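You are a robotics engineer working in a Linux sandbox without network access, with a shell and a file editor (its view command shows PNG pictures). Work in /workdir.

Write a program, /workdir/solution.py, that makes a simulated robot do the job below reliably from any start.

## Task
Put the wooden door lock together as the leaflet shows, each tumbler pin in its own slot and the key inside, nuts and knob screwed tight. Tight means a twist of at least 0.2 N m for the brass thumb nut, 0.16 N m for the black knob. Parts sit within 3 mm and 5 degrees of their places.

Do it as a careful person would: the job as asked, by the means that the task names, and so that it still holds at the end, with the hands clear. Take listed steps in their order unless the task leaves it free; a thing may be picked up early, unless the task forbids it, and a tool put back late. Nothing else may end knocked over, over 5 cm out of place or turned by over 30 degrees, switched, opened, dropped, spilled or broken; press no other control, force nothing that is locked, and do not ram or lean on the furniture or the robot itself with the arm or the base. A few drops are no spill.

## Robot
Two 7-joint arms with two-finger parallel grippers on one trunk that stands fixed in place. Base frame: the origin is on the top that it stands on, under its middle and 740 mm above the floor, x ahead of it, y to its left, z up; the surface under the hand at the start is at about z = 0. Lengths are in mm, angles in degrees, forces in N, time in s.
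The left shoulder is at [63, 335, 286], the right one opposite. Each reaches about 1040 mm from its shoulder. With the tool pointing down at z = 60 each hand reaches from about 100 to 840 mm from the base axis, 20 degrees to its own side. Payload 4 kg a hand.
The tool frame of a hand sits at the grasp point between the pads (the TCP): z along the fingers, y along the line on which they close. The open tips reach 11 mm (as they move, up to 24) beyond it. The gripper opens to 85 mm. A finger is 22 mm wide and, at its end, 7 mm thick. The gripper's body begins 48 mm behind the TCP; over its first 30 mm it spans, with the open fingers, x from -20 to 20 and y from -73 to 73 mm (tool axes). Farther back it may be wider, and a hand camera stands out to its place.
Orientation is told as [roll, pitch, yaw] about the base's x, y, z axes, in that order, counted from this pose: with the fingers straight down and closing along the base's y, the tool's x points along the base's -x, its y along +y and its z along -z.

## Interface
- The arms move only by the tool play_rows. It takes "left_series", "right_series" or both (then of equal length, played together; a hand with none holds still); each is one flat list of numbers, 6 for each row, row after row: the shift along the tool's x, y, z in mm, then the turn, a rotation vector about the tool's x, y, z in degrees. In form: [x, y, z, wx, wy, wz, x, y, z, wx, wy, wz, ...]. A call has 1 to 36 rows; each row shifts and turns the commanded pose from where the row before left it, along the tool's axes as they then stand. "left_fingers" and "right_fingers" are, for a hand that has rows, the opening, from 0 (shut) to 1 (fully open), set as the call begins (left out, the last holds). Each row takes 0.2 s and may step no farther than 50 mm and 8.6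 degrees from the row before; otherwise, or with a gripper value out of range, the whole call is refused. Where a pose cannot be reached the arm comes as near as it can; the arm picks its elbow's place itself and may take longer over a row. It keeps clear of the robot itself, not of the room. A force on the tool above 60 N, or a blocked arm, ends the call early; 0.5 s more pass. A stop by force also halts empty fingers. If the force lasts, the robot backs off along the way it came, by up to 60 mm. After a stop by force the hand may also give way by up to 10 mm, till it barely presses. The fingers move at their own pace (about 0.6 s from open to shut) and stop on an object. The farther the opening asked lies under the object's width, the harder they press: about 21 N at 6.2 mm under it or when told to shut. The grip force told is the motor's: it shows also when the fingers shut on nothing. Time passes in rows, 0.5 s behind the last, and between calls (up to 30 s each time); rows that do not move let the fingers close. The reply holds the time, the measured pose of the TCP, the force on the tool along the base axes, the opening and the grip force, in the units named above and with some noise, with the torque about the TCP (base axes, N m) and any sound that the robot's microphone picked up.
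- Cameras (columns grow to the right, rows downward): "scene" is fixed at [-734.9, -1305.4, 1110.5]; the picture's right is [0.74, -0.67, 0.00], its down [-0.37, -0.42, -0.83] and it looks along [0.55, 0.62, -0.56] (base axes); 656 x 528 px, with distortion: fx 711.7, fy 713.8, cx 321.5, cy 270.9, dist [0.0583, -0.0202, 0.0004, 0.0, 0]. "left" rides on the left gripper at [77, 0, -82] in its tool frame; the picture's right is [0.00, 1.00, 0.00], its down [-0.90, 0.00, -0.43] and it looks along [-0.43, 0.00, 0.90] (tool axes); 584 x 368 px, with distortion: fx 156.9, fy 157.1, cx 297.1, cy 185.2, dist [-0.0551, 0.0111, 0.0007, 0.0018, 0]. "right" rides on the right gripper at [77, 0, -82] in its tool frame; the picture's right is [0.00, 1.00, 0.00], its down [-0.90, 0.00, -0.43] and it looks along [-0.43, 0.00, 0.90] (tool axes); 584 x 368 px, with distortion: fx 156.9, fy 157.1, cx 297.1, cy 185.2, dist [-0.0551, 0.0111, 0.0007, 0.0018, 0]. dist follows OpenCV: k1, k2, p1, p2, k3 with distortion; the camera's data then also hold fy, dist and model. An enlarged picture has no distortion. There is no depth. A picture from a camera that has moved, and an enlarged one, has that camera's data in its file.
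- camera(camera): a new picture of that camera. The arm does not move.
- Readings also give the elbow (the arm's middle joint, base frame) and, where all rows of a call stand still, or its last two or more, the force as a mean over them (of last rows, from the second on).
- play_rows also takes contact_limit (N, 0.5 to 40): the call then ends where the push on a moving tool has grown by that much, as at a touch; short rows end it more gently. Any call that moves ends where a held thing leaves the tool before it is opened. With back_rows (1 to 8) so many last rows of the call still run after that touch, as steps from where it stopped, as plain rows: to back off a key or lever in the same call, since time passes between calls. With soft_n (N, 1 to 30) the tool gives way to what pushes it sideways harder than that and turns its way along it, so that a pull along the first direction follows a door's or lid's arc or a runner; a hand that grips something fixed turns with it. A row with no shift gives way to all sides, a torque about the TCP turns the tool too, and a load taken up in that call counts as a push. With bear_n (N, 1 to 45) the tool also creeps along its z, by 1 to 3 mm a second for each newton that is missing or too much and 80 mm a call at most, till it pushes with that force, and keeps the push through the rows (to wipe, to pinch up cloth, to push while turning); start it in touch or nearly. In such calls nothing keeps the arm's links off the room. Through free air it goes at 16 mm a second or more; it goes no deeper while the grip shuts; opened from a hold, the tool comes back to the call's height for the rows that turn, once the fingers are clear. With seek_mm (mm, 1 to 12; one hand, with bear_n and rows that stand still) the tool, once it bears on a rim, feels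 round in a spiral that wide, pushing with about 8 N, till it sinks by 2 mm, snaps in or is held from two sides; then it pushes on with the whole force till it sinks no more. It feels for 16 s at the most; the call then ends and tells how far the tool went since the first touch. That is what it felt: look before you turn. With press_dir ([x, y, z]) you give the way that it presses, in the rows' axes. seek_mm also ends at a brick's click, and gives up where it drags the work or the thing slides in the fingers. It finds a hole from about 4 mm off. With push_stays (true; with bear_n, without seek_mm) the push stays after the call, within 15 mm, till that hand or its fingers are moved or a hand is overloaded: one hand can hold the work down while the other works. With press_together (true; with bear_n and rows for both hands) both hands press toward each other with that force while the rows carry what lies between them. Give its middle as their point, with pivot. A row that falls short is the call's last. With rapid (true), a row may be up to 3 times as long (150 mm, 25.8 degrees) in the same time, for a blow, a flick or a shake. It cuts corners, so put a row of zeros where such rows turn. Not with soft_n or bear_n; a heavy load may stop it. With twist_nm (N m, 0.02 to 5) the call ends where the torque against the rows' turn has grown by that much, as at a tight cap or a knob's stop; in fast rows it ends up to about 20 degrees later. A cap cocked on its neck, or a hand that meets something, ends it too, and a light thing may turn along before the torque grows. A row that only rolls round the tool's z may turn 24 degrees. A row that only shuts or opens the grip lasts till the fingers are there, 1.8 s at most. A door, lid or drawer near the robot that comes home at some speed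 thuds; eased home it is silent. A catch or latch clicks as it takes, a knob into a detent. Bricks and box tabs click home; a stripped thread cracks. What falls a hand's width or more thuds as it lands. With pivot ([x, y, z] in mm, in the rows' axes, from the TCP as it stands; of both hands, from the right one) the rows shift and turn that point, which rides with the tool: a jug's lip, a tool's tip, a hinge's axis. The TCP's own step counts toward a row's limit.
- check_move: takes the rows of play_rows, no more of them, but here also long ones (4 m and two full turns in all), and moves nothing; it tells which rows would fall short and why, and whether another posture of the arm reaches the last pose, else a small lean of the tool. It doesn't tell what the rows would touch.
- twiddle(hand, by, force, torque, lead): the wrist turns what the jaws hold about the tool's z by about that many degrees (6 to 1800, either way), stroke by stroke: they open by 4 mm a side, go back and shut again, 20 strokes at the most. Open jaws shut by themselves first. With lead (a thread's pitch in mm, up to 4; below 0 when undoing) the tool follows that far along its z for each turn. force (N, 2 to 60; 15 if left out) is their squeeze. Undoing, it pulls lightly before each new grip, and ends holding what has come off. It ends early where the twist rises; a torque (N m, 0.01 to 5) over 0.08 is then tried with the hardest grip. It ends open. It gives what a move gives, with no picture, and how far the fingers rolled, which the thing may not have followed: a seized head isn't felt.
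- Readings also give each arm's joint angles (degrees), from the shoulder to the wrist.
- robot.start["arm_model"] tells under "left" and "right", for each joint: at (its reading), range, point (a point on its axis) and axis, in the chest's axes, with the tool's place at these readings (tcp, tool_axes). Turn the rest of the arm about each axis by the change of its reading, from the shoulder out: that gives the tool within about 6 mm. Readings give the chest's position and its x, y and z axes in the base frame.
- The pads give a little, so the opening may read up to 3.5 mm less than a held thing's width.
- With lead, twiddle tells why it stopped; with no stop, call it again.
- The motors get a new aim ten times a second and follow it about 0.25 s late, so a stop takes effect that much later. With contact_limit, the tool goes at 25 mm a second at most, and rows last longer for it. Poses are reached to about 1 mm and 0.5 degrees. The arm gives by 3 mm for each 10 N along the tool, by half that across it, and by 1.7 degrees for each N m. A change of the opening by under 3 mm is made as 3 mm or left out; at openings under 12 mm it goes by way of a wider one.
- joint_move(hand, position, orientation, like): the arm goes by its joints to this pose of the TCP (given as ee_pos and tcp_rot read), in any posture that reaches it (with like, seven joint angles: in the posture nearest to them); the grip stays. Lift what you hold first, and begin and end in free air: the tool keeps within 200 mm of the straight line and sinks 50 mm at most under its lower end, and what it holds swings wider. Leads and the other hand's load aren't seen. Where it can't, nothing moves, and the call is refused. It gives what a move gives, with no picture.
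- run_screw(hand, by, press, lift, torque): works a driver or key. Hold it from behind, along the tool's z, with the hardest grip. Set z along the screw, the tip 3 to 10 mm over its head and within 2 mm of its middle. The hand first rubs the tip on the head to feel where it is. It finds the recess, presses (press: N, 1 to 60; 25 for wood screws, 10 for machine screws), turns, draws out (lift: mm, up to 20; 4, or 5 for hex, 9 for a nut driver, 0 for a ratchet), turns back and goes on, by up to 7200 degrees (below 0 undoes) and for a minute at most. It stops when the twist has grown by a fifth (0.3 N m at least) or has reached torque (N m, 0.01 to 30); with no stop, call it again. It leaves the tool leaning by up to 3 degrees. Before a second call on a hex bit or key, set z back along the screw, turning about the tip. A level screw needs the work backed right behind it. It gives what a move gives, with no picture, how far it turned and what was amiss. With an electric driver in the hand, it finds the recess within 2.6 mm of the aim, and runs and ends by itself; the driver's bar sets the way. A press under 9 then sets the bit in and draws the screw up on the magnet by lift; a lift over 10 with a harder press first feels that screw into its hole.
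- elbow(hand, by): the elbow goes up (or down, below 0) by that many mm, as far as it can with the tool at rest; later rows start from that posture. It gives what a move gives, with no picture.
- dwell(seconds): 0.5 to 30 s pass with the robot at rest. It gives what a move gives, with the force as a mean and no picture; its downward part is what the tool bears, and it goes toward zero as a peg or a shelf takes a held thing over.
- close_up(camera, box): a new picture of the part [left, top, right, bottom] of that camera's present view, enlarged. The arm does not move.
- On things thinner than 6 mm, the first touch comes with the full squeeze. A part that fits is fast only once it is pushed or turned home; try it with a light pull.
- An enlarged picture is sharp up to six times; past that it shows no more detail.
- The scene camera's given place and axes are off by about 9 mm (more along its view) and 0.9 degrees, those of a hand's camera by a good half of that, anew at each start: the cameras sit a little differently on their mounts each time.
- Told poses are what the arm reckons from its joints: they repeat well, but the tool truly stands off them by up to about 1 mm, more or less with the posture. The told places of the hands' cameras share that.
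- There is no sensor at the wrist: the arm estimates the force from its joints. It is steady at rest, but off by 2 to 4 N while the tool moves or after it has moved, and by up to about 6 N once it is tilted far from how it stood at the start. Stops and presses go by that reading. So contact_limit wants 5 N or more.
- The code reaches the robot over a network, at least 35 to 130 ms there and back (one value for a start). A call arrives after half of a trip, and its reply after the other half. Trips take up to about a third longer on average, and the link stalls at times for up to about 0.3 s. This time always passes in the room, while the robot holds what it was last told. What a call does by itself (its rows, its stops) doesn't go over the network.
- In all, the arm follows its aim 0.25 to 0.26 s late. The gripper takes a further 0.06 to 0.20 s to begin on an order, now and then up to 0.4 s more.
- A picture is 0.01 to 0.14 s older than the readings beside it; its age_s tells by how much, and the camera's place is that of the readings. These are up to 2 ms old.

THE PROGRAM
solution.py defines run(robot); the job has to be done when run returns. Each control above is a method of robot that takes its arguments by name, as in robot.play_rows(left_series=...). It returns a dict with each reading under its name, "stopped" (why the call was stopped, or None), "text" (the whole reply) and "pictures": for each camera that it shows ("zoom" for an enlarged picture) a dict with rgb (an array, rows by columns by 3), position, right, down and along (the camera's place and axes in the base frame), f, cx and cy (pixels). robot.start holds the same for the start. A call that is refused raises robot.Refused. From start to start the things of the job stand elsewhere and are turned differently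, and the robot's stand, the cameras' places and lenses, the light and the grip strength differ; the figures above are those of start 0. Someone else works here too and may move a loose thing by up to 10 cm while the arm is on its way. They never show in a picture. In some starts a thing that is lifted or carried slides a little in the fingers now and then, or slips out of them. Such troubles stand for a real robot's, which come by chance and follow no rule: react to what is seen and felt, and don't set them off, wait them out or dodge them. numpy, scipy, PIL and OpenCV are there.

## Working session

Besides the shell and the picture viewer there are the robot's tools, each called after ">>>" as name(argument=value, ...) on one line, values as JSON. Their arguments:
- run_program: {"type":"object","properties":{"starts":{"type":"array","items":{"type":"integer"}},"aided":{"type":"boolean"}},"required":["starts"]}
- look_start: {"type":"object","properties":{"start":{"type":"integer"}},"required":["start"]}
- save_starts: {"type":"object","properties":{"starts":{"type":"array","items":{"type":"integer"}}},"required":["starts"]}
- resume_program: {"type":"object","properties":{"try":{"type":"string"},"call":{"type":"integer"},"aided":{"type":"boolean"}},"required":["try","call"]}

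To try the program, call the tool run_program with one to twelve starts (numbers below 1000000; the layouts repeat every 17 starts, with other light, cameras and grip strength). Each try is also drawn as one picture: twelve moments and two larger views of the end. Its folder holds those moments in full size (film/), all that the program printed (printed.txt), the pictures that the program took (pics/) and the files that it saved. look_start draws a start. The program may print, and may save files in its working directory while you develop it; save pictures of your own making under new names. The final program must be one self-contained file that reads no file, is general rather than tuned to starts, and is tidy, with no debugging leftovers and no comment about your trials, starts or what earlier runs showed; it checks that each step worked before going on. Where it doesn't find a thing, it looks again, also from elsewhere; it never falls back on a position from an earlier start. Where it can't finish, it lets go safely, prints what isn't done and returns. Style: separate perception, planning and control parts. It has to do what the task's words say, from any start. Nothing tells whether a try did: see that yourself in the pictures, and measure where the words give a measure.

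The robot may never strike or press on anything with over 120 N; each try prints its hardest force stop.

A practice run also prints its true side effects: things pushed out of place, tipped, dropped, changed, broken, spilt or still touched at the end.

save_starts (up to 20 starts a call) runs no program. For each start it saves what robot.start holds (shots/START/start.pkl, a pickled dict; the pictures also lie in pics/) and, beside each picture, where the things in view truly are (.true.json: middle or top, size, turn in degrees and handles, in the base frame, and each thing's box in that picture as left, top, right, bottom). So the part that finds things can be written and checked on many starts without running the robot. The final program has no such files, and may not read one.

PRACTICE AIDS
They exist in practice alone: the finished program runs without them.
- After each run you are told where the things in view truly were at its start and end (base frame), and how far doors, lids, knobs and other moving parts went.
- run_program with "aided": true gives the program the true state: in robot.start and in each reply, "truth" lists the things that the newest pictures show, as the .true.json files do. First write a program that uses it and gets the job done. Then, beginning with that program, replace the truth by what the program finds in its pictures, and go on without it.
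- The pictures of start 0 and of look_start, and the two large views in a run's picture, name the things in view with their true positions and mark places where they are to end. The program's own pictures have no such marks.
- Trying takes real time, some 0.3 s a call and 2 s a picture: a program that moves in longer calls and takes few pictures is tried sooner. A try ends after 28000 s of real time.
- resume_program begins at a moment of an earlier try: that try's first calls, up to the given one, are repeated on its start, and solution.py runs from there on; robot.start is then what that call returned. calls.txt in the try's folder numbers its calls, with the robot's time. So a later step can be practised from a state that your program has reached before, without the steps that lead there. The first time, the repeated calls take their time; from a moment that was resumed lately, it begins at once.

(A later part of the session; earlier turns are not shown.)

```bash
cd /workdir; cat src/c_planning.py
```

```text
# ======================================================================================
# Planning
# ======================================================================================

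TOOL_DOWN = spin(Y, 180)
SIGHT_LINE = np.array([-0.17, 0.0, 0.985])
TILTS = (0, 12, -12, 25, -25, 35, 45, 55, 63)
HOVER = 65.0
CLEAR_OF_STUDS = 92.0
FAR_STRETCH = 685.0

# A way for a hand to get at a part: the part's pose, the tool's pose on it, how far the fingers open,
# the height and posture from which the tool comes down, and how far it can turn the part to each side.
Access = namedtuple("Access", "cost pose hold opening rise posture sweep")
# A move of a part by one hand, to its seat or, if that is None, to another place on the bench.
Transfer = namedtuple("Transfer", "cost side part width pick put seat")


@dataclass(eq=False)
class Grasp:
    """A hand, its tool's pose in a part's frame, and the part's width between the fingers."""
    side: str
    hold: np.ndarray
    width: float
    cost: float


class Kinematics:
    """One arm's joints: where they put the tool and the links, and which angles reach a pose."""

    UPPER_ARM, FOREARM, HAND = 420.8, 314.3, 309.5
    LIMITS = np.array([170, 122, 170, 143, 170, 113, 166])
    LINK_RADIUS = 46.0

    def __init__(self, start, side):
        model, chest = start["arm_model"][side], shift(*start["chest position"])
        chest[:3, :3] = np.transpose(start["chest axes"])
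        self.sign = 1 if side == "left" else -1
        self.rest = np.array(model["at"], float)
        self.pivots = carry(chest, model["point"])
        self.axes = np.array(model["axis"]) @ chest[:3, :3].T
        self.axes /= norm(self.axes, axis=1, keepdims=True)
        self.tool = chest @ shift(*model["tcp"])
        self.tool[:3, :3] = Rotation.from_matrix(chest[:3, :3] @ np.transpose(model["tool_axes"])).as_matrix()
        self.shoulder = carry(chest, (60.0, 330.0 * self.sign, 0.0))

    def chain(self, joints):
        """The tool's pose, and each joint's pivot and axis."""
        pose, pivots, axes = np.eye(4), [], []
        for pivot, axis, angle in zip(self.pivots, self.axes, joints - self.rest):
            pivots.append(carry(pose, pivot))
            axes.append(pose[:3, :3] @ axis)
            step = spin(axis, angle)
            step[:3, 3] = pivot - step[:3, :3] @ pivot
            pose = pose @ step
        return pose @ self.tool, np.array(pivots), np.array(axes)

    def forward(self, joints):
        return self.chain(joints)[0]

    def links(self, joints):
        """The tool's pose, and points along the middle of the arm from the shoulder to the hand."""
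        tool, pivots, _ = self.chain(joints)
        knots = [self.shoulder, pivots[3], carry(tool, -self.HAND * Z), carry(tool, -175 * Z)]
        return tool, np.concatenate([np.linspace(a, b, n + 1)[1:] for a, b, n in zip(knots, knots[1:], (9, 7, 3))])

    def follow(self, joints, tool):
        """The joints after the least change that brings the tool to a nearby pose."""
        for _ in range(2):
            now, pivots, axes = self.chain(joints)
            error = np.r_[place_of(tool) - place_of(now), to_twist(tool @ inv(now))[3:]]
            slopes = np.r_[np.radians(np.cross(axes, place_of(now) - pivots)).T, axes.T]
            joints = joints + slopes.T @ np.linalg.solve(slopes @ slopes.T + 1e-4 * np.eye(6), error)
        return joints

    def stretch(self, tool):
        return norm(carry(tool, -self.HAND * Z) - self.shoulder)

    def reaches(self, tool):
        return 258 < self.stretch(tool) < 724

    def drawn_in(self, tool):
        """The pose, shifted towards the shoulder as far as is needed to ease a stretched arm."""
        way = (self.shoulder - carry(tool, -self.HAND * Z)) * (1, 1, 0)
        return shift(*way / norm(way) * max(0.0, self.stretch(tool) - FAR_STRETCH)) @ tool

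    def inverse(self, tool, swivel=0.0):
        """Joint angles with the elbow up, or swung aside by `swivel`. None if they are out of range."""
        if not self.reaches(tool):
            return None
        line, length = carry(tool, -self.HAND * Z) - self.shoulder, self.stretch(tool)
        way = line / length
        up = spin(way, swivel)[:3, :3] @ (Z - way * way[2]) / np.hypot(*way[:2])
        along = (self.UPPER_ARM ** 2 - self.FOREARM ** 2 + length ** 2) / (2 * length)
        elbow = along * way + np.sqrt(self.UPPER_ARM ** 2 - along ** 2) * up
        ahead = 1 if elbow[:2] @ line[:2] >= 0 else -1
        q1 = np.degrees(np.arctan2(ahead * elbow[1], ahead * elbow[0]))
        q2 = ahead * np.degrees(np.arccos(elbow[2] / self.UPPER_ARM))
        frame = (spin(Z, q1) @ spin(Y, q2))[:3, :3]
        forearm = frame.T @ (line - elbow) / self.FOREARM
        q3, q4 = np.degrees([np.arctan2(forearm[1], forearm[0]), np.arccos(forearm[2])])
        wrist = (frame @ (spin(Z, q3) @ spin(Y, q4))[:3, :3]).T @ tool[:3, :3] * (-1, -1, 1)
        q5, q6, q7 = np.degrees([np.arctan2(wrist[1, 2], wrist[0, 2]), np.arccos(np.clip(wrist[2, 2], -1, 1)),
                                 np.arctan2(wrist[2, 1], -wrist[2, 0])])
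        if abs(q5) > 120:
            q5, q6, q7 = wrap(q5 + 180), -q6, wrap(q7 + 180)
        joints = np.array([-self.sign * q1, q2, self.sign * q3, q4, self.sign * q5, q6, self.sign * q7])
        return joints if (np.abs(joints) < self.LIMITS).all() else None

    def raised(self, joints, height):
        """The arm tipped up at the shoulder, so that its wrist rises by about that much."""
        angle = min(np.degrees(height / self.stretch(self.forward(joints))), 45.0)
        return np.clip(joints + angle * np.array([0, -1, 0, 0, 0, 1, 0]), -self.LIMITS, self.LIMITS)


@functools.lru_cache(maxsize=None)
def hand_skin(opening):
    return np.r_[hand_shape(opening).skin, CAMERA_CASE.skin]


def clearance(points, obstacles, cap=40.0):
    """The least distance from the points to the bench and the (shape, pose) obstacles, up to `cap`."""
    least = min(cap, points[:, 2].min())
    low, high = points.min(0) - cap, points.max(0) + cap
    for shape, pose in obstacles:
        corners = carry(pose, shape.corners)
        if (corners.min(0) < high).all() and (corners.max(0) > low).all():
            local = carry(inv(pose), points)
            near = ((local > shape.low - max(least, 0)) & (local < shape.high + max(least, 0))).all(1)
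            if near.any():
                least = min(least, shape.distance(local[near]).min())
    return least


class Room:
    """What an arm has to keep clear of: things that stand about, the trunk and the other arm."""

    def __init__(self, kinematics, things, other_links):
        self.kinematics, self.things, self.other_links = kinematics, things, other_links

    def hand_clearance(self, tool, opening, load=None):
        """How free the hand is, and the points of its load, given in the tool's frame."""
        points = hand_skin(round(opening))
        return clearance(carry(tool, points if load is None else np.r_[points, load]), self.things + TRUNK)

    def arm_clearance(self, joints):
        tool, links = self.kinematics.links(joints)
        radius = self.kinematics.LINK_RADIUS
        body = np.r_[links, carry(tool, [(0, 0, -100), (70, 0, -120), (0, 0, -30)])]
        apart = norm(body[:, None] - self.other_links, axis=2).min() - 2 * radius - 50
        return min(apart, min(clearance(links, self.things, 90), clearance(links[4:], TRUNK, 90)) - radius)

    def gap_for_fingers(self, tool, opening, things):
        """Like hand_clearance, but for narrow places, where thin things count too."""
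        hand, back = hand_shape(round(opening)), inv(tool)
        near = [carry(back @ pose, shape.skin) for shape, pose in things
                if shape.radius < 300 and shape.distance(carry(inv(pose), [place_of(tool)]))[0] < 110]
        gap = clearance(carry(tool, hand_skin(round(opening))), things + TRUNK, 12)
        return min([gap] + [hand.distance(points[norm(points, axis=1) < 120]).min(initial=gap) for points in near])

    def within_limits(self, joints, tool):
        return (self.kinematics.reaches(tool) and (np.abs(joints) < self.kinematics.LIMITS).all()
                and self.arm_clearance(joints) > 12)

    def access(self, kind, grasp, pose, rise, extras, turning=False):
        """How the hand comes straight down to hold a part at this pose, or None if it can't."""
        tool, hover = pose @ grasp.hold, lifted(pose @ grasp.hold, rise)
        posture = self.posture(hover) if self.kinematics.reaches(tool) else None
        if posture is None:
            return None
        low = self.kinematics.follow(self.kinematics.follow(posture, lifted(tool, rise / 2)), tool)
        if not self.within_limits(low, tool) or self.hand_clearance(hover, min(grasp.width + extras[0], 85)) < 8:
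            return None
        things = self.things + [(kind.shape, pose)]
        for extra in extras:
            opening = min(grasp.width + extra, 85)
            gap = min(self.gap_for_fingers(lifted(tool, up), opening, things) for up in (0, 12, 30))
            if gap > min(1.9, extra / 2 - 0.4) and clearance(carry(tool, hand_skin(round(opening))), TRUNK[:1], 12) > 1.9:
                break
        else:
            return None
        stretch = self.kinematics.stretch(tool)
        cost = (extras[0] - extra) / 4 + max(0, stretch - FAR_STRETCH, 290 - stretch) / 8 + max(0, abs(low[6]) - 120) / 15
        sweep = None
        if turning:
            sweep = [self.sweep(low, tool, place_of(pose), opening, way) for way in (1, -1)]
            if min(sweep) < 24:
                return None
            cost += 4000 / sum(sweep)
        return Access(cost + grasp.cost, pose, grasp.hold, opening, rise, posture, sweep)

    def sweep(self, joints, tool, point, opening, way):
        """How far the tool can turn about the upright through a point, anticlockwise for way = 1."""
        for angle in range(12, 121, 12):
            turned = about(point, way * angle) @ tool
            joints = self.kinematics.follow(joints, turned)
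            if not self.within_limits(joints, turned) or self.hand_clearance(turned, opening) < 1.9:
                return angle - 12
        return angle

    def posture(self, tool):
        """Joint angles that put the tool there with the arm's links clear, or None."""
        if self.kinematics.reaches(tool):
            for swivel in (0, 12, -12, 25, -25, 40, -40):
                joints = self.kinematics.inverse(tool, swivel)
                if joints is not None and self.arm_clearance(joints) > 15:
                    return joints
        return None

    def free(self, joints, opening, load):
        return min(self.arm_clearance(joints), self.hand_clearance(self.kinematics.forward(joints), opening, load))

    def routes(self, start, goal, opening, load=None):
        """Clear ways between two postures, as lists of postures, the shortest first."""
        lift, middle = self.kinematics.raised, (start + goal) / 2
        ways = [[goal]] + [[lift(middle, height), goal] for height in (50, 110)]
        for height in (60, 130, 220, 320):
            up, down = lift(start, height), lift(goal, height)
            ways += [[up, goal], [down, goal], [up, down, goal]]
        folded = np.r_[middle[0], -10, 0, 95, 0, 95, middle[6]]
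        ways += [[lift(start, height), folded, lift(goal, height), goal] for height in (100, 220)]
        ends = [min(self.free(joints, opening, load), 16) - 1 for joints in (start, goal)]
        for way in ways:
            legs = zip([start] + way, way)
            path = np.concatenate([np.linspace(a, b, int(np.abs(b - a).max() / 3) + 2)[1:] for a, b in legs])
            away = [np.abs(path - end).max(1) for end in (start, goal)]
            needed = np.minimum(15, np.minimum(*(gap + 0.5 * angle for gap, angle in zip(ends, away))))
            if all(self.free(joints, opening, load) > need for joints, need in zip(path, needed)):
                yield way

    def parking(self, keep_from):
        """A high posture close to the shoulder, as far from the given points as the room allows."""
        def worth(joints):
            gap = norm(keep_from[:, :2] - self.kinematics.forward(joints)[:2, 3], axis=1).min()
            return min(self.arm_clearance(joints), 25) * 100 + min(gap, 320) - 0.3 * abs(joints[0])

        return max((np.array([-outward, -5, 0, 95, 0, 90, 0.0]) for outward in (-15, 0, 20, 40, 60, 80)), key=worth)

    def viewpoints(self, target, distance, joints_now, yaws=range(0, 360, 30), aside=0.0):
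        """Postures from which the camera has the target in clear view, as (cost, posture), the cheapest first."""
        outward = np.cross(target - self.kinematics.shoulder, Z)
        found = []
        for slant in (0, 20, -15, 35, 50):
            for yaw in yaws:
                tool = spin(outward / norm(outward), slant) @ spin(Z, yaw) @ TOOL_DOWN
                tool[:3, 3] = target - tool[:3, :3] @ (distance * SIGHT_LINE + (77, aside, -82))
                joints = self.posture(tool)
                if joints is not None and self.hand_clearance(tool, 85) > 30:
                    found.append((abs(slant) / 4 + np.abs(joints - joints_now).max() / 20, joints))
            if found and slant != 0:
                break
        return sorted(found, key=lambda option: option[0])


def about(point, angle):
    """A turn about the upright through a point."""
    return shift(*point) @ spin(Z, angle) @ shift(*-np.asarray(point))


def hold_pose(grip, yaw, tilt):
    """The tool's pose in a part's frame, leaning about the closing line with the camera's side up."""
    tip = finger_reach(grip.width)
    pads = spin(Z, yaw) @ TOOL_DOWN @ spin(Y, tilt) @ shift(0, 0, 5 - tip)
    return shift(grip.x, grip.y, grip.floor - carry(pads, [(11, 0, tip), (-11, 0, tip)])[:, 2].min()) @ pads


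def rolling_holds(kind, pose, rest):
    """Ways to pinch a part as it lies and to set it down as in `rest`, the best first.

    Each is (cost, the tool's pose in the part's frame, the width, how far the part falls when let go)."""
    ups = np.array([pose[2, :3], rest[2, :3]])
    floors = (kind.shape.skin @ ups.T).min(0)
    offsets = grid(np.arange(-14.0, 14.1), [0], np.arange(-2.0, 14.1))
    holds = []
    for pinch, sign, angle in itertools.product(kind.pinches, (1, -1), range(0, 360, 5)):
        ahead = carry(spin(pinch.axis, angle), np.roll(pinch.axis, 1))
        hold = shift(*pinch.face.mean(0))
        hold[:3, :3] = np.c_[np.cross(sign * pinch.axis, ahead), sign * pinch.axis, ahead]
        tilts = np.degrees(np.arctan2(ups @ hold[:3, 0], -ups @ ahead))
        if np.abs(ups @ pinch.axis).max() > 0.45 or tilts.min() < -42 or tilts.max() > 63:
            continue
        corners = carry(hold, offsets[:, None] + [(11, 0, 0), (-11, 0, 0)])
        heights = (corners @ ups.T).min(1) - floors
        face = carry(inv(hold), pinch.face) - offsets[:, None]
        covered = ((np.abs(face[..., 0]) < 10) & (face[..., 2] < -1)).mean(1)
        fall = np.maximum(2.3 - heights[:, 1], 0)
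        costs = np.where((heights[:, 0] > 2.3) & (covered > 0.25) & (fall < 5), 2 * fall - 20 * covered, np.inf)
        best = np.argmin(costs + norm(offsets - 4 * Z, axis=1) / 20)
        if np.isfinite(costs[best]):
            hold = hold @ shift(*offsets[best]) @ shift(0, 0, -finger_reach(pinch.width))
            holds.append((costs[best] + 20 + np.abs(tilts).max() / 8, hold, pinch.width, fall[best]))
    return sorted(holds, key=lambda option: option[0])


class Planner:
    """Chooses the hand and the grasp that bring a part to its seat, or first to a better place.

    `places` gives the poses on the bench at which the part could be set down in one of its rests."""

    OPEN_TO_TAKE, OPEN_TO_LEAVE = (20, 14, 9, 6), (10, 6, 4)

    def __init__(self, rooms, joints, part, seat, lock, places):
        self.rooms, self.joints, self.part, self.kind, self.seat = rooms, joints, part, part.kind, seat
        self.goal = lock @ seat.pose
        self.places = functools.cache(lambda index: places(part, self.kind.rests[index]))
        self.grasps = [Grasp(side, hold_pose(grip, yaw, tilt), grip.width, abs(tilt) / 8)
                       for tilt in TILTS for side in rooms for grip in self.kind.grips for yaw in grip.yaws]
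        self.taking, self.seating = functools.cache(self.taking), functools.cache(self.seating)

    def best_access(self, grasp, pose, rise, extras, turning=False):
        """The best way for a grasp, among the turns that leave the part looking the same."""
        room, turned = self.rooms[grasp.side], []
        for turn in self.kind.turns if lean(pose) < 25 else (0,):
            joints = room.kinematics.inverse(pose @ spin(Z, turn) @ grasp.hold)
            if joints is not None:
                turned.append((abs(joints[6]) / 60, turn))
        options, out_of_sight = [], carry(inv(grasp.hold), self.kind.shape.middle)[0] < -20
        for effort, turn in sorted(turned):
            access = room.access(self.kind, grasp, pose @ spin(Z, turn), rise, extras, turning)
            if access:
                options.append(access._replace(cost=access.cost + effort + 2 * out_of_sight))
                if len(options) == (2 if turning else 4):
                    break
        return cheapest(options)

    def taking(self, grasp):
        upright = self.part.pose[2, 2] > 0.8
        return self.best_access(grasp, self.part.pose, self.rise(), self.OPEN_TO_TAKE) if upright else None

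    def seating(self, grasp):
        rise = CLEAR_OF_STUDS - self.goal[2, 3]
        return self.best_access(grasp, self.goal, rise, self.OPEN_TO_LEAVE, self.seat.thread is not None)

    def rise(self):
        """How far the part is lifted to come free."""
        bottom = carry(self.part.pose, self.kind.shape.skin)[:, 2].min()
        return HOVER if bottom < 5 else max(40.0, CLEAR_OF_STUDS - bottom)

    def transfer(self, grasp, pick, put, seat=None, onward=0.0):
        travel = np.abs(self.joints[grasp.side] - pick.posture).max() + np.abs(pick.posture - put.posture).max()
        return Transfer(pick.cost + put.cost + travel / 60 + onward, grasp.side, self.part, grasp.width, pick, put, seat)

    def direct(self):
        """The best transfer straight to the seat, or None."""
        options = []
        for grasp in self.grasps:
            if all(2 * grasp.cost < option.cost for option in options) and self.taking(grasp) and self.seating(grasp):
                options.append(self.transfer(grasp, self.taking(grasp), self.seating(grasp), self.seat))
        return cheapest(options)

    def resumed(self):
        """The best way to get at a part that is on its thread already, or None."""
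        height = max(0.0, self.part.pose[2, 3] - self.goal[2, 3])
        for grasp in self.grasps:
            put = self.seating(grasp)
            if put:
                return self.transfer(grasp, put._replace(pose=lifted(put.pose, height), rise=put.rise - height), put, self.seat)
        return None

    def relay(self):
        """The best transfer to a place on the bench from which the seat is in reach, or None."""
        firsts = sorted(filter(self.taking, self.grasps), key=lambda grasp: self.taking(grasp).cost)[:6]
        lasts = sorted(filter(self.seating, [grasp for grasp in self.grasps if grasp.cost < 4]),
                       key=lambda grasp: self.seating(grasp).cost)[:3]
        options = []
        for last, first in itertools.product(lasts, firsts):
            for place in self.places(0):
                put = self.best_access(first, place, HOVER, self.OPEN_TO_LEAVE[:1])
                onward = put and self.best_access(last, place, HOVER, self.OPEN_TO_TAKE[:1])
                if onward:
                    options.append(self.transfer(first, self.taking(first), put, None, onward.cost + self.seating(last).cost))
                    if len(options) == 4:
                        break
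            if options:
                break
        return cheapest(options)

    def skewed(self):
        """A transfer whose fingers come at an angle to the part and turn it into line as they shut."""
        for skew, grasp in itertools.product((12, -12, 24, -24, 36, -36) * on_bench(self.kind, self.part.pose), self.grasps):
            centre = carry(self.part.pose @ grasp.hold, finger_reach(grasp.width) * Z)
            half, whole = (about(centre, share * skew) @ self.part.pose for share in (0.5, 1))
            swept = np.concatenate([carry(pose, self.kind.shape.skin) for pose in (half, whole)]) + 5 * Z
            pick = self.best_access(grasp, whole, HOVER, (85 - grasp.width,))
            if pick and self.seating(grasp) and clearance(swept, self.rooms[grasp.side].things) > 3:
                return self.transfer(grasp, pick, self.seating(grasp), self.seat)
        return None

    def righting(self):
        """The first of the fewest transfers that stand a fallen part upright on the bench, or None."""
        return next(filter(None, (self.rolling(self.part.pose, self.rise(), steps) for steps in (1, 2, 3))), None)

    def rolling(self, pose, rise, steps):
        for index, rest in enumerate(self.kind.rests[:1 if steps == 1 else None]):
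            for (cost, hold, width, fall), side in itertools.product(rolling_holds(self.kind, pose, rest), self.rooms):
                grasp = Grasp(side, hold, width, cost)
                pick = self.best_access(grasp, pose, rise, self.OPEN_TO_TAKE)
                puts = (self.best_access(grasp, lifted(place, fall), HOVER, self.OPEN_TO_LEAVE[:1])
                        for place in self.places(index) if pick)
                for put in sorted(itertools.islice(filter(None, puts), 6), key=lambda put: put.cost):
                    if steps == 1 or self.rolling(lifted(put.pose, -fall), HOVER, steps - 1):
                        return self.transfer(grasp, pick, put)
        return None


def cheapest(options):
    return min(filter(None, options), key=lambda option: option.cost, default=None)
```

```bash
cd /workdir; cat src/d_control.py src/ZZ_debug.py
```

```text
# ======================================================================================
# Control
# ======================================================================================

class Setback(Exception):
    """A step went wrong in a way that another try may mend."""


def pose_from_reading(position, angles):
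    pose = shift(*position)
    pose[:3, :3] = Rotation.from_euler("xyz", angles, degrees=True).as_matrix() @ TOOL_DOWN[:3, :3]
    return pose


class Link:
    """The robot's controls, with its newest readings."""

    def __init__(self, robot):
        self.robot, self.readings = robot, dict(robot.start)

    def call(self, control, **arguments):
        reply = getattr(self.robot, control)(**arguments)
        self.readings.update(reply)
        heard(control, reply)  #DBG
        return reply


class Arm:
    """Moves one arm and its fingers, and takes its pictures.

    Rows count from the pose last commanded, which `aim` keeps; `tool` is the measured pose."""

    def __init__(self, link, side):
        self.link, self.side = link, side
        self.kinematics = Kinematics(link.readings, side)
        self.camera = Camera(link.robot.start["pictures"][side], self.tool)
        self.aim = self.tool

    def reading(self, name):
        return self.link.readings[f"{self.side}_{name}"]

    @property
    def tool(self):
        return pose_from_reading(self.reading("ee_pos"), self.reading("tcp_rot"))

    @property
    def joints(self):
        return np.array(self.reading("joint angles"), float)

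    @property
    def opening(self):
        return float(np.clip(self.reading("grip_width"), 0, 85))

    def picture(self, points=None):
        """The full view, or a close-up of the points."""
        if points is None:
            data = self.link.call("camera", camera=self.side)["pictures"][self.side]
        else:
            box = self.camera.box_around(self.tool, points)
            data = self.link.call("close_up", camera=self.side, box=box)["pictures"]["zoom"]
        return Picture(data, self.camera, place_of(self.tool), self.opening)

    def swing_to(self, joints, tool=None):
        """Go by the joints to a posture. Tells whether the robot took the order."""
        tool = self.kinematics.forward(joints) if tool is None else tool
        angles = Rotation.from_matrix((tool @ TOOL_DOWN)[:3, :3]).as_euler("xyz", degrees=True)
        try:
            reply = self.link.call("joint_move", hand=self.side, position=place_of(tool).tolist(),
                                   orientation=angles.tolist(), like=joints.tolist())
        except self.link.robot.Refused:
            return False
        self.aim = self.tool if reply["stopped"] else tool
        if reply["stopped"]:
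            raise Setback(f"the {self.side} arm was stopped: {reply['stopped']}")
        return True

    def play(self, poses, opening=None, **limits):
        """Pass through the poses, a row for each. Gives the reason of a stop, or None."""
        if opening is not None:
            limits[f"{self.side}_fingers"] = float(np.clip(opening / 85, 0, 1))
        for first in range(0, len(poses), 36):
            chunk = [self.aim] + poses[first:first + 36]
            rows = [to_twist(inv(a) @ b) for a, b in zip(chunk, chunk[1:])]
            reply = self.link.call("play_rows", **{f"{self.side}_series": np.round(rows, 4).ravel().tolist()}, **limits)
            self.aim = chunk[-1]
            if reply["stopped"] or limits.get("twist_nm"): note("  play", self.side, reply["stopped"], self.reading("wrist_force"), self.reading("ft_torque"), self.opening)  #DBG
            if reply["stopped"]:
                self.aim = self.tool
                if "on the row's line" in reply["stopped"]:
                    line = np.concatenate([between(a, b, 0.1, 0.1) for a, b in zip(chunk, chunk[1:])])
                    self.aim = line[norm(line[:, :3, 3] - place_of(self.tool), axis=1).argmin()]
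                return reply["stopped"]
        return None

    def move(self, target, step=40.0):
        """Go straight to a pose through free air, and settle there. An arm stretched far is given time."""
        for _ in range(4):
            stopped = self.play(between(self.aim, target, step) + [target])
            if not stopped:
                return
            if "blocked" not in stopped or self.kinematics.stretch(self.tool) < FAR_STRETCH:
                break
        raise Setback(f"the {self.side} arm was stopped: {stopped}")

    def home_in(self, target):
        """Like move, but by the readings, should the commanded pose have been lost track of."""
        self.move(target)
        if norm(place_of(self.tool) - place_of(target)) > 1.3:
            note("  home_in", show(inv(target) @ self.tool))  #DBG
            self.aim = self.tool
            self.move(target)

    def feel(self, target, step=5.0, force=6.0):
        """Go slowly towards a pose. Tells whether something was in the way."""
        stopped = self.play(between(self.aim, target, step) + [target], contact_limit=force)
        if stopped and "left the tool" in stopped:
            raise Setback(f"the {self.side} hand has lost what it held")
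        return bool(stopped)

    def seek(self, width=3.0, force=8.0):
        """Bear down on a rim and feel round till what is held sinks in."""
        reply = self.link.call("play_rows", **{f"{self.side}_series": [0.0] * 12}, bear_n=force, seek_mm=width,
                               press_dir=(-self.aim[2, :3]).tolist())
        note("  seek", reply["stopped"], show(shift(*place_of(self.tool) - place_of(self.aim))), self.reading("wrist_force"), [l for l in reply["text"].split("\n") if ":" not in l[:22] or "seek" in l][:3])  #DBG
        self.aim = self.tool

    def set_fingers(self, opening):
        self.play([self.aim], opening)

    def holds(self, width):
        return -5.0 < self.opening - width < 2.0

    def turn(self, point, angle, sink=0.0, **limits):
        """Turn clockwise about the upright through a point, sinking meanwhile.

        Gives how far the tool turned, and the reason of a stop or None."""
        start = self.aim
        if lean(start) < 0.05 and norm(place_of(start)[:2] - point[:2]) < 0.05:
            shares = spaced(0, 1, 23.9 / abs(angle))[1:]
            stopped = self.play([start @ shift(0, 0, sink * k) @ spin(Z, angle * k) for k in shares], **limits)
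        else:
            shares = spaced(0, 1, 8.5 / abs(angle))[1:]
            stopped = self.play([lifted(about(point, -angle * k) @ start, -sink * k) for k in shares], **limits)
        return angle / 2 + wrap(heading(start @ inv(self.tool)) - angle / 2), stopped


def between(start, end, step, turn=8.0):
    """Poses along the straight way from start, which is left out, to end."""
    twist = to_twist(inv(start) @ end)
    count = int(max(1, np.ceil(norm(twist[:3]) / step), np.ceil(norm(twist[3:]) / turn)))
    return [start @ from_twist(twist * (i + 1) / count) for i in range(count)]


import pickle, time, os
np.set_printoptions(suppress=True, precision=2, linewidth=200)
_LINK = []
def note(*a):
    t = _LINK[0].readings["time_s"] if _LINK else 0
    with open("log.txt", "a") as f:
        print(f"{t:7.1f} #{_CALLS[0]}", *[np.round(x, 2) if isinstance(x, (float, np.floating)) else x for x in a], file=f)
def pack(p):
    return dict(rgb=p.rgb, f=p.lens.focal[0], cx=p.lens.centre[0], cy=p.lens.centre[1], tool=p.tool, mount=p.camera.mount, opening=p.opening)
def unpack(d):
    cam = Camera.__new__(Camera); cam.mount = d["mount"]; cam.told_mount = d["mount"]; cam.lens = Lens(d)
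    e = d["tool"] @ d["mount"]
    return Picture(dict(d, position=e[:3, 3], right=e[:3, 0], down=e[:3, 1], along=e[:3, 2]), cam, d["tool"][:3, 3], d.get("opening", 85))
_N = [0]
def keep(name, pictures, **more):
    _N[0] += 1
    os.makedirs("k", exist_ok=True)
    pickle.dump(dict(more, pictures=[pack(p) for p in pictures], truth=_LINK[0].readings.get("truth")), open(f"k/{_N[0]:03d}_{name}.pkl", "wb"))
    note("kept", f"{_N[0]:03d}_{name}")
def show(pose):
    t = to_twist(pose)
    return "[%.2f %.2f %.2f | %.2f %.2f %.2f]" % tuple(t)

_CALLS = [0]
def heard(control, reply):
    _CALLS[0] += 1
    for line in reply.get("text", "").split("\n"):
        if any(w in line.lower() for w in ("sound", "heard", "thud", "click", "crack")):
            note("  HEARD", line)
```

```bash
cd /workdir; sed -n 1,290p src/e_job.py
```

```text
# ======================================================================================
# The job
# ======================================================================================

class Workshop:
    """What is known of the bench, and how the arms get about in it."""

    def __init__(self, robot):
        self.link = Link(robot)
        _LINK[:] = [self.link]  #DBG
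        self.arms = {side: Arm(self.link, side) for side in ("left", "right")}
        self.parts = [Part(seat.kind) for kind in KINDS.values() for seat in SEATS if seat.kind is kind]
        self.lock = self.leaflet = None
        self.parks, self.bench = {}, []

    def other(self, arm):
        return next(other for other in self.arms.values() if other is not arm)

    def bodies(self, but=None):
        """The lock and the parts whose places are known."""
        parts = [(part.kind.shape, part.pose) for part in self.parts if part.pose is not None and part is not but]
        return [(LOCK, self.lock)] + parts

    def fixtures(self):
        """The leaflet and the wall behind it."""
        if self.leaflet is None:
            return []
        wall = carry(inv(self.lock), place_of(self.leaflet))[1] + LEAFLET_DEPTH
        return [(LEAFLET, self.leaflet), (Shape(boxes=[(-3e3, 3e3, wall, 3e3, 0, 3e3)]), self.lock)]

    def covers(self, but=None):
        """All that may hide something from a camera."""
        return self.bodies(but) + self.fixtures() + TRUNK

    def room(self, arm, but=None, parked=True):
        """An arm's room, with the other arm parked, or else as it stands."""
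        other = self.other(arm)
        body = other.kinematics.body(self.parks[other] if parked else other.joints)
        return Room(arm.kinematics, self.bodies(but) + self.fixtures(), body)

    def note_place(self, part, pose):
        part.pose = settled(part.kind, pose)
        if on_bench(part.kind, part.pose):
            self.bench.append(carry(part.pose, part.kind.shape.corners)[:, :2])

    def put_in(self, part, seat):
        part.pose, part.seat = self.lock @ seat.pose, seat

    def free_places(self, part, rest):
        """Poses on bare bench where a part could be set down as in `rest`, those near the lock first."""
        bench = Delaunay(np.concatenate(self.bench + [carry(self.lock, LOCK.corners)[:, :2]]))
        spots = carry(self.lock, sorted(grid(np.arange(-520, 421, 40), np.arange(-210, 271, 40), [0]), key=norm))
        yaws = [0] if part.kind.turns == ROUND and lean(rest) < 25 else range(0, 360, 45)
        things, places = self.covers(part), []
        for spot, yaw in itertools.product(spots[bench.find_simplex(spots[:, :2]) >= 0], yaws):
            pose = shift(*spot) @ spin(Z, heading(self.lock) + yaw) @ rest
            points = carry(pose, part.kind.shape.skin)
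            if (bench.find_simplex(points[:, :2]) >= 0).all() and clearance(points, things, floor=-np.inf) >= 40:
                places.append(pose)
        return places

    def travel(self, arm, joints, tool=None, load=None):
        """Take the arm to a posture along a clear way. `tool` is the exact pose to end in."""
        if tool is not None:
            joints = arm.kinematics.follow(joints, tool)
        for _ in range(3):
            for way in self.room(arm, parked=False).routes(arm.joints, joints, arm.opening, load):
                stops = [(stop, None) for stop in way[:-1]] + [(way[-1], tool)]
                reached = len(list(itertools.takewhile(lambda stop: arm.swing_to(*stop), stops)))
                if reached == len(stops):
                    return
                if reached:
                    break
        raise Setback(f"the {arm.side} arm finds no clear way")

    def is_parked(self, arm):
        return np.abs(arm.joints - self.parks[arm])[:6].max() < 8

    def park(self, arm):
        if not self.is_parked(arm):
            self.travel(arm, np.r_[self.parks[arm][:6], np.clip(arm.joints[6], -100, 100)])

    def send(self, arm, joints, tool=None):
        """Get the other arm out of the way, and this one to a posture."""
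        self.park(self.other(arm))
        self.travel(arm, joints, tool)


class Scout:
    """Takes the cameras about to find the lock and its parts."""

    SURVEYS = ((0, 0, 0), (-110, -70, 0), (110, 70, 0))

    def __init__(self, shop):
        self.shop = shop

    def get_bearings(self):
        """Find the lock and the leaflet roughly, and choose where each arm is out of the way."""
        shop = self.shop
        for _ in range(4):
            pictures = [arm.picture() for arm in shop.arms.values()]
            rough = [find_lock([picture]) for picture in pictures]
            seen = best_of(find_lock([arm.picture(surroundings(LOCK, seen.pose, 40))])
                           for arm, seen in zip(shop.arms.values(), rough) if seen.support)
            note("lock", seen.support and show(seen.pose), seen.support)  #DBG
            if seen.support > LIKELY:
                shop.lock = levelled(seen.pose)
                shop.leaflet = find_leaflet(pictures, shop.lock)
            if shop.leaflet is not None:
                break
            for arm in shop.arms.values():
                arm.move(lifted(arm.aim @ spin(Z, -np.sign(arm.joints[6] * arm.kinematics.sign) * 60), 25))
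        if shop.lock is None:
            raise Setback("the lock's base is nowhere to be seen")
        for arm in shop.arms.values():
            shop.parks[arm] = shop.room(arm, parked=False).parking(carry(shop.lock, LOCK.corners))

    def calibrate(self, arm):
        """Measure where the camera sits on the hand, by looking at the lock from several sides."""
        shop, views = self.shop, []
        wrists = np.sign(arm.joints[6]) * np.array([135, 45, -45, -135, -90, 0, 90])
        for wrist, (distance, aside) in zip(wrists, itertools.cycle(((290, 90), (240, -90), (290, -90), (240, 90)))):
            self.take_stand(carry(shop.lock, LOCK.middle), distance, [arm], wrist, aside)
            picture = arm.picture(surroundings(LOCK, shop.lock))
            seen = find_lock([picture])
            seen = fit(LOCK, seen.pose, [picture], UNBOUND) if seen.support else seen
            note("view", seen.support)  #DBG
            if seen.support > SURE:
                views.append((picture, seen.pose))
            if len(views) == 4:
                break
        if len(views) < 2:
            raise Setback(f"the {arm.side} camera can't make out the lock")
        arm.camera.mount, shop.lock = solve_mount(arm.camera, views)
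        note("mount", show(inv(arm.camera.told_mount) @ arm.camera.mount), show(shop.lock))  #DBG

    def stands(self, target, distance, arms, wrist=None, aside=0.0):
        """Where a camera sees the target from, as (cost, arm, posture); if asked, with the wrist so turned."""
        options, every_yaw = [], range(0, 360, 30)
        for arm, yaws in itertools.product(arms, [every_yaw] if wrist is None else [[yaw] for yaw in every_yaw]):
            for cost, joints in self.shop.room(arm).viewpoints(target, distance, arm.joints, yaws, aside)[:1]:
                cost += 6 * self.shop.is_parked(arm) + (0 if wrist is None else abs(joints[6] - wrist) / 3)
                options.append((cost, arm, joints))
        return options

    def take_stand(self, target, distance, arms=None, wrist=None, aside=0.0):
        """Bring a camera to where it sees the target. Gives its arm."""
        options = self.stands(target, distance, arms or self.shop.arms.values(), wrist, aside)
        if not options:
            raise Setback("no camera gets a view of the place")
        _, arm, joints = min(options, key=lambda option: option[0])
        self.shop.send(arm, joints)
        return arm

    def look_over(self, spots, half, distance):
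        """Close-ups of squares of the bench around the spots."""
        pictures, spots, arms = [], list(spots), self.shop.arms.values()
        square = grid([-half, 0, half], [-half, 0, half], [0]) @ self.shop.lock[:3, :3].T
        while options := [(*option, i) for i, spot in enumerate(spots) for option in self.stands(spot, distance, arms)]:
            _, arm, joints, i = min(options, key=lambda option: option[0])
            self.shop.send(arm, joints)
            view = View(arm.camera, arm.tool, arm.opening)
            seen = [k for k, spot in enumerate(spots) if k == i or (
                norm(spot[:2] - view.eye[:2, 3]) < 0.75 * distance and view.shows(spot + 0.9 * square).all())]
            pictures += [arm.picture(spots[k] + square) for k in seen]
            spots = [spot for k, spot in enumerate(spots) if k not in seen]
        return pictures

    def survey(self, offset=SURVEYS[0], first=False):
        """Look over the whole bench for the parts whose places aren't known. At first they are all upright."""
        shop = self.shop
        pictures = self.look_over(carry(shop.lock, grid([-560, -280, 0, 290], [-110, 180], [0]) + offset), 175, 400)
        if first and shop.leaflet is not None:
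            shop.leaflet = sight_leaflet(shop.leaflet, pictures)
        plan = PlanView(pictures, shop.lock, (-720, -300), (470, 400), 2.0, shop.covers())
        keep("stock", pictures, lock=shop.lock, leaflet=shop.leaflet, low=(-720, -300), high=(470, 400))  #DBG
        for part in shop.parts if first else ():
            seen = best_of(find_parts(part.kind, plan, shop.bodies(), [UPRIGHT], 6))
            note("stock", part.kind.name, seen.support and show(seen.pose), seen.support)  #DBG
            if seen.support > SURE:
                shop.note_place(part, seen.pose)
        for part in [part for part in shop.parts if part.pose is None]:
            leads = find_parts(part.kind, plan, shop.bodies(), part.kind.rests[:1 if first else None], 8)
            for lead in distinct(leads, 60)[:4]:
                if part.pose is None:
                    self.hunt(part, place_of(lead.pose), reach=70, distance=220, views=1)

    def search_view(self, arm, part, place, reach):
        """The best sighting of a part within reach of a place, from where the arm stands."""
        kind, shop = part.kind, self.shop
        half, others = reach + kind.shape.radius, shop.bodies(part)
        centre = shift(*place[:2])
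        wide = arm.picture(carry(centre, grid([-half, 0, half], [-half, 0, half], [0, 50])))
        plan = PlanView([wide], centre, (-half, -half), (half, half), 1.5 if kind.shape.radius < 30 else 2.0, shop.covers(part))
        by_lock = LOCK.distance(carry(inv(shop.lock), [place_of(centre)]))[0] < reach
        rests = kind.rests + [lifted(rest, ledge) for ledge in LEDGES * bool(by_lock) for rest in kind.rests]
        sightings = []
        keep("wide", [wide], kind=kind.name, place=place, reach=reach, others=[(s.boxes, s.drums, p) for s, p in shop.covers(part)])  #DBG
        for lead in distinct(find_parts(kind, plan, others, rests, 3), 4)[:5]:
            picture = arm.picture(surroundings(kind.shape, lead.pose, 20))
            seen = sight_loose(kind, lead.pose, picture, shop.covers(part))
            sightings.append(Sighting(seen.pose, seen.support * tint_match(kind, seen.pose, picture, plan.bench[wide])))
            note("lead", kind.name, show(lead.pose), lead.support, "->", show(seen.pose), seen.support, sightings[-1].support)  #DBG
            keep("lead", [picture], kind=kind.name, guess=lead.pose, pose=seen.pose)  #DBG
            if sightings[-1].support > CLEAR:
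                break
        return best_of(sightings)

    def hunt(self, part, place, reach=170, distance=280, views=3):
        """Look for a part around a place, from one side after another."""
        part.pose, sightings, wrist = None, [], None
        for _ in range(views):
            try:
                arm = self.take_stand(place * (1, 1, 0), distance, wrist=wrist)
            except Setback:
                break
            sightings.append(self.search_view(arm, part, place, reach))
            if sightings[-1].support > CLEAR:
                break
            wrist = wrap(arm.joints[6] + 120)
        seen = best_of(sightings)
        note("HUNT", part.kind.name, seen.support and show(seen.pose), seen.support)  #DBG
        if seen.support > (LIKELY if seen.support and on_bench(part.kind, seen.pose) else SURE):
            self.shop.note_place(part, seen.pose)

    def find(self, seat):
        """The parts that could go in a seat and whose places are known, after as many looks as that takes."""
        def known():
            loose = [part for part in self.shop.parts if part.kind is seat.kind and not part.seat and part.pose is not None]
            return [part for part in loose if part.threaded is seat] or [part for part in loose if not part.threaded]

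        for offset in self.SURVEYS:
            if not known():
                self.survey(offset)
            if not known():
                self.hunt(next(part for part in self.shop.parts if part.kind is seat.kind and part.pose is None),
                          place_of(self.shop.lock), reach=220, distance=330)
        if not known():
            raise Setback(f"the {seat.kind.name} is nowhere to be seen")
        return known()

    def check_resting(self, arm, part):
        """Look at a part that the hand is about to take, and for it if it isn't as it was."""
        shop, known = self.shop, part.pose
        picture = arm.picture(surroundings(part.kind.shape, known))
        seen = sight_loose(part.kind, known, picture, shop.covers(part))
        note("resting", part.kind.name, show(inv(known) @ seen.pose), seen.support)  #DBG
        keep("resting", [picture], kind=part.kind.name, guess=known, pose=seen.pose)  #DBG
        if seen.support < CLEAR:
            other = self.search_view(arm, part, place_of(known), 110)
            seen = other if other.support > seen.support + 0.05 else seen
        if seen.support < (LIKELY + SURE) / 2:
            raise Setback(f"the {part.kind.name} isn't where it was")
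        shop.note_place(part, seen.pose)

    def check_held(self, arm, part, held, covers=()):
        """Look at the part in the hand. Gives its pose in the tool's frame."""
        shape = part.kind.shape
        near = shape.skin[norm(carry(held, shape.skin), axis=1) < 110]
        picture = arm.picture(carry(arm.tool @ held, grid(*zip(near.min(0) - 8, near.max(0) + 8))))
        seen = sight_held(part.kind, picture.tool @ held, [picture], covers)
        note("held", part.kind.name, show(shift(0, 0, -18) @ inv(picture.tool) @ seen.pose @ inv(held) @ shift(0, 0, 18)), seen.support, arm.opening)  #DBG
        keep("held", [picture], kind=part.kind.name, guess=picture.tool @ held, pose=seen.pose)  #DBG
        if seen.support < LIKELY:
            raise Setback(f"the {part.kind.name} can't be made out in the hand")
        return inv(picture.tool) @ seen.pose

    def check_lock(self, arm, point, covers=()):
        """Where the lock stands as this arm reckons in its present posture, above all around a point."""
        shop = self.shop
        covers = [(part.kind.shape, part.pose) for part in shop.parts if part.seat] + list(covers)
        view = View(arm.camera, arm.tool, arm.opening)
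        edges = carry(shop.lock, LOCK.edges_from(carry(inv(shop.lock), place_of(view.eye)))[0])
        edges = edges[view.shows(edges, covers)]
        picture = arm.picture(np.r_[[point], edges[np.argsort(norm(edges - point, axis=1))[:250]]])
        frame = shift(*point) @ spin(Z, heading(shop.lock))
        seen = fit(LOCK, shop.lock, [picture], FIXED, (2.5, 1.5, 0.8, 0.5), covers, frame)
        note("lockfit", show(inv(shop.lock) @ seen.pose), seen.support)  #DBG
        keep("lockfit", [picture], guess=shop.lock, pose=seen.pose, covers=[(s.boxes, s.drums, p) for s, p in covers])  #DBG
        return seen.pose if seen.support > LIKELY else shop.lock

    def check_seated(self, arm, part, lock):
        """Look at a part in its seat. Gives how far it is off, or None if it isn't seen there."""
        goal = lock @ part.seat.pose
        picture = arm.picture(surroundings(part.kind.shape, goal))
        seen = sight_seated(part.seat, goal, picture, self.shop.bodies(part))
        note("CHECK", part.kind.name, show(inv(goal) @ seen.pose), seen.support)  #DBG
        keep("check", [picture], kind=part.kind.name, guess=goal, pose=seen.pose)  #DBG
```

```bash
cd /workdir; sed -n 290,570p src/e_job.py
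```

```text
        keep("check", [picture], kind=part.kind.name, guess=goal, pose=seen.pose)  #DBG
        return seat_error(part.kind, seen.pose, goal) if seen.support > LIKELY else None

    def review(self):
        """Look over the parts that are in and in sight. Those that are found elsewhere count as loose again."""
        shop, middle = self.shop, carry(self.shop.lock, (0, 0, 45))
        arm = self.take_stand(middle, 240)
        view, lock, doubtful = View(arm.camera, arm.tool, arm.opening), self.check_lock(arm, middle), []
        for part in [part for part in shop.parts if part.seat]:
            if view.shows(carry(part.pose, part.kind.shape.core + 2 * Z), shop.bodies(part)).mean() > 0.15:
                error = self.check_seated(arm, part, lock)
                doubtful += [part] * (error is None or not in_seat(error))
        for part in doubtful:
            seat, part.seat = part.seat, None
            self.hunt(part, place_of(part.pose), reach=60, distance=230)
            if part.pose is None or in_seat(seat_error(part.kind, part.pose, shop.lock @ seat.pose)):
                shop.put_in(part, seat)


class Handling:
    """One transfer of a part, from the hand's coming to its leaving."""

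    def __init__(self, shop, scout, transfer):
        self.shop, self.scout, self.transfer = shop, scout, transfer
        self.arm, self.part, self.seat = shop.arms[transfer.side], transfer.part, transfer.seat
        self.held = None
        self.opening = transfer.pick.opening

    def carry_out(self):
        if not self.take():
            return
        if self.part.threaded:
            return self.finish(self.shop.lock)
        self.lift()
        self.bring(self.transfer.put)
        if self.seat:
            self.finish(self.insert())
        else:
            self.set_down(self.transfer.put)

    def take(self):
        """Close the fingers on the part. Tells whether it still lay as planned."""
        arm, part, pick = self.arm, self.part, self.transfer.pick
        on_part = inv(part.pose) @ pick.pose @ pick.hold
        planned = part.pose @ on_part
        self.shop.send(arm, pick.posture, lifted(planned, pick.rise))
        arm.set_fingers(pick.opening)
        self.scout.check_resting(arm, part)
        tool = part.pose @ self.unturned(on_part, planned)
        if not alike(tool, planned, 6, 6):
            return False
        arm.move(lifted(tool, min(36, pick.rise)))
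        if arm.feel(tool):
            raise Setback(f"the fingers met something on their way to the {part.kind.name}")
        picture = arm.picture(surroundings(part.kind.shape, part.pose))
        seen = sight_loose(part.kind, part.pose, picture, self.shop.covers(part))
        note("below", part.kind.name, show(inv(part.pose) @ seen.pose), seen.support)  #DBG
        keep("resting", [picture], kind=part.kind.name, guess=part.pose, pose=seen.pose)  #DBG
        if seen.support < LIKELY or not alike(seen.pose, part.pose, 4, 5):
            raise Setback(f"the {part.kind.name} has been moved")
        arm.set_fingers(0)
        note("gripped", arm.opening, arm.reading("gripper_force"))  #DBG
        if not arm.holds(self.transfer.width):
            raise Setback(f"the fingers didn't close on the {part.kind.name}")
        return True

    def unturned(self, on_part, planned):
        """The tool's pose on the part, for the turn of the part that is nearest to the plan."""
        turns = range(0, 360, 2) if self.part.kind.turns == ROUND else self.part.kind.turns
        return max((spin(Z, turn) @ on_part for turn in turns), key=lambda pose: np.trace(
            (inv(planned) @ self.part.pose @ pose)[:3, :3]))

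    def lift(self):
        arm, pick = self.arm, self.transfer.pick
        self.held, self.part.pose = inv(pick.hold), None
        arm.move(arm.kinematics.drawn_in(lifted(arm.aim, pick.rise)), 20)
        self.held = self.scout.check_held(arm, self.part, self.held)

    def bring(self, access):
        """Carry the part over the place where it is to go."""
        hover = lifted(access.pose @ inv(self.held), access.rise)
        self.shop.travel(self.arm, access.posture, hover, carry(self.held, self.part.kind.shape.skin))

    def let_go(self, access):
        arm, self.held, self.opening = self.arm, None, access.opening
        arm.move(lifted(arm.aim, max(0.0, arm.tool[2, 3] - arm.aim[2, 3])))
        arm.set_fingers(access.opening)
        arm.move(lifted(arm.aim, 14), 5)
        arm.move(lifted(arm.aim, access.rise - 14), 20)

    def set_down(self, access):
        arm = self.arm
        self.held = self.scout.check_held(arm, self.part, self.held)
        tool = access.pose @ inv(self.held)
        if arm.feel(lifted(tool, 5)) and arm.tool[2, 3] > tool[2, 3] + 7:
            raise Setback(f"something is in the way of the {self.part.kind.name}")
        arm.feel(lifted(tool, -2), 1.5)
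        self.let_go(access)
        bottom = carry(access.pose, self.part.kind.shape.skin)[:, 2].min()
        self.shop.note_place(self.part, lifted(access.pose, -bottom * (bottom < 6)))
        self.scout.check_resting(arm, self.part)

    def insert(self):
        """Lower the held part into its seat, or onto its stud. Gives the lock's pose as this arm reckons."""
        arm, part, seat, scout = self.arm, self.part, self.seat, self.scout
        local = inv(self.shop.lock) @ self.transfer.put.pose
        depth = seat.rim - local[2, 3]

        def error():
            return inv(lock @ local) @ arm.tool @ self.held

        def is_in():
            return error()[2, 3] < (depth - 2.5 if seat.thread else 1.5) and lean(error()) < 3

        for nudge in ((0, 0), (0, 0), (0.6, 0.6), (-0.6, -0.6), (0.6, -0.6), (-0.6, 0.6)):
            for height in (depth + 4, depth + 3):
                self.held = scout.check_held(arm, part, self.held)
                point = place_of(arm.tool) * (1, 1, 0) + seat.rim * Z
                lock = scout.check_lock(arm, point, [(part.kind.shape, arm.tool @ self.held)])
                tool = lock @ shift(*nudge) @ local @ inv(self.held)
                note("off", show(error()))  #DBG
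                arm.move(lifted(tool, height), 15)
            touched = arm.feel(lifted(tool, 4), 2.5) or arm.feel(lifted(tool, -2), 1.5)
            note("down", touched, show(error()), arm.reading("wrist_force"))  #DBG
            if seat.thread and touched and not is_in():
                arm.seek()
            self.held = scout.check_held(arm, part, self.held, self.shop.bodies())
            note("seated", show(error()))  #DBG
            if is_in():
                return lock
            arm.move(lifted(arm.aim, depth + 12 - error()[2, 3]), 10)
        raise Setback(f"the {part.kind.name} doesn't go in")

    def screw(self, lock):
        """Turn the held part down its stud, stroke by stroke, till it has stood fast three times running.

        Gives how far it was turned."""
        arm, thread, put = self.arm, self.seat.thread, self.transfer.put
        now = arm.tool @ (inv(put.hold) if self.held is None else self.held)
        self.held, self.opening, self.part.threaded = None, put.opening, self.seat
        point = np.r_[now[:2, 3], (lock @ self.seat.pose)[2, 3]]
        (back, forth), height = put.sweep, max(0.0, now[2, 3] - point[2])
        start = about(point, back) @ shift(*point) @ spin(Z, heading(put.pose)) @ put.hold
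        stroke, total, stops, limit = forth, 0.0, 0, 360 * (height / thread.pitch + 6)
        while stops < 3 and total < limit:
            turned, stopped = arm.turn(point, stroke, min(thread.pitch * stroke / 360, height), twist_nm=thread.twist)
            total, height = total + turned, max(0.0, height - thread.pitch * turned / 360)
            stops = (1 + stops * (turned < 50)) * ("torque" in (stopped or ""))
            note("stroke", round(turned), round(total), height, stops)  #DBG
            arm.set_fingers(put.opening)
            if stops < 3:
                arm.turn(point, turned - stroke - (back if stroke == forth and total == turned else 0))
                arm.turn(point, -(back + forth)) if False else None
        return total

    def finish(self, lock):
        """Screw the part tight if it has a thread, let go of it and see that it sits."""
        part, seat = self.part, self.seat
        turned = self.screw(lock) if seat.thread else 0.0
        self.let_go(self.transfer.put)
        self.shop.put_in(part, seat)
        error = self.scout.check_seated(self.arm, part, lock)
        if error is None or not in_seat(error) or (turned > 360 and error[2, 3] > 1.2):
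            part.seat = None
            if error is None or not seat.thread:
                raise Setback(f"the {part.kind.name} doesn't sit")
            part.pose = lifted(part.pose, error[2, 3])

    def back_out(self):
        """After a setback: put down what is still held, get the hand clear, and look for the part."""
        arm, part = self.arm, self.part
        if self.held is not None:
            arm.set_fingers(0)
            if arm.holds(self.transfer.width):
                self.put_back()
        place = place_of(arm.tool if part.pose is None else part.pose)
        arm.set_fingers(max(self.opening, arm.opening))
        arm.move(arm.kinematics.drawn_in(lifted(arm.aim, max(15.0, 125 - arm.aim[2, 3]))), 15)
        arm.set_fingers(85)
        self.scout.hunt(part, place)

    def put_back(self):
        """Set the part down where it came from or, failing that, right where the hand is."""
        arm, pick = self.arm, self.transfer.pick
        try:
            bottom = carry(arm.aim @ self.held, self.part.kind.shape.skin)[:, 2].min()
            arm.move(lifted(arm.aim, np.clip(CLEAR_OF_STUDS - bottom, 1, 60)), 15)
            self.bring(pick)
        except Setback:
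            pass
        if arm.holds(self.transfer.width):
            bottom = carry(arm.aim @ self.held, self.part.kind.shape.skin)[:, 2].min()
            arm.feel(lifted(arm.aim, -bottom - 2))
        self.held = None


class Job:
    """The leaflet's steps, one after another."""

    TRIES = 14

    def __init__(self, robot):
        self.shop = Workshop(robot)
        self.scout = Scout(self.shop)

    def empty_seats(self):
        return [seat for seat in SEATS if not any(part.seat is seat for part in self.shop.parts)]

    def planner(self, part, seat):
        shop = self.shop
        return Planner({side: shop.room(arm, part) for side, arm in shop.arms.items()},
                       {side: arm.joints for side, arm in shop.arms.items()}, part, seat, shop.lock, shop.free_places)

    def plan(self, seat):
        """The next transfer towards filling a seat, or None if a part turns out to be in it."""
        shop = self.shop
        later = [part for part in shop.parts if part.seat and part.seat.step > seat.step and not part.threaded]
        if later and not seat.thread:
            part = max(later, key=lambda part: part.seat.step)
            planners, ways, part.seat = [self.planner(part, part.seat)], [Planner.relay], None
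        else:
            parts = self.scout.find(seat)
            for part in parts:
                if not seat.thread and in_seat(seat_error(part.kind, part.pose, shop.lock @ seat.pose)):
                    return shop.put_in(part, seat)
            planners = [self.planner(part, seat) for part in parts]
            ways = [Planner.resumed] if parts[0].threaded else [Planner.direct, Planner.relay, Planner.righting, Planner.skewed]
        transfer = next(filter(None, (cheapest(map(way, planners)) for way in ways)), None)
        if transfer is None:
            raise Setback(f"no hand gets at the {planners[0].kind.name}")
        return transfer

    def advance(self, seat):
        transfer = self.plan(seat)
        if transfer:
            note("PLAN", transfer.part.kind.name, transfer.side, "relay" * (transfer.seat is None), "tilt", lean(transfer.pick.pose @ transfer.pick.hold), lean(transfer.put.pose @ transfer.put.hold), transfer.cost, transfer.pick.opening, transfer.put.opening, transfer.put.sweep)  #DBG
            handling = Handling(self.shop, self.scout, transfer)
            try:
                handling.carry_out()
            except Setback as setback:
                note("SETBACK", setback, show(handling.arm.tool), handling.arm.opening)  #DBG
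                print(f"Trying again: {setback}.")
                handling.back_out()

    def assemble(self):
        self.scout.get_bearings()
        for arm in self.shop.arms.values():
            self.scout.calibrate(arm)
        self.scout.survey(first=True)
        tries = Counter()
        while seats := self.empty_seats():
            seat = seats[0]
            tries[id(seat)] += 1
            if tries[id(seat)] > self.TRIES:
                raise Setback(f"the {seat.kind.name} won't go in its place")
            self.advance(seat)
            if seat.step in REVIEWED_STEPS and all(other.step > seat.step for other in self.empty_seats()):
                self.scout.review()

    def withdraw(self):
        """Get both hands clear of the work."""
        for arm in self.shop.parks:
            with contextlib.suppress(Setback):
                self.shop.park(arm)


def run(robot):
    job = Job(robot)
    try:
        job.assemble()
        print("The lock is together.")
    except Setback as setback:
        note("FAILED", setback)  #DBG
        print(f"Given up: {setback}. Not in place: {', '.join(seat.kind.name for seat in job.empty_seats())}.")
    job.withdraw()
```

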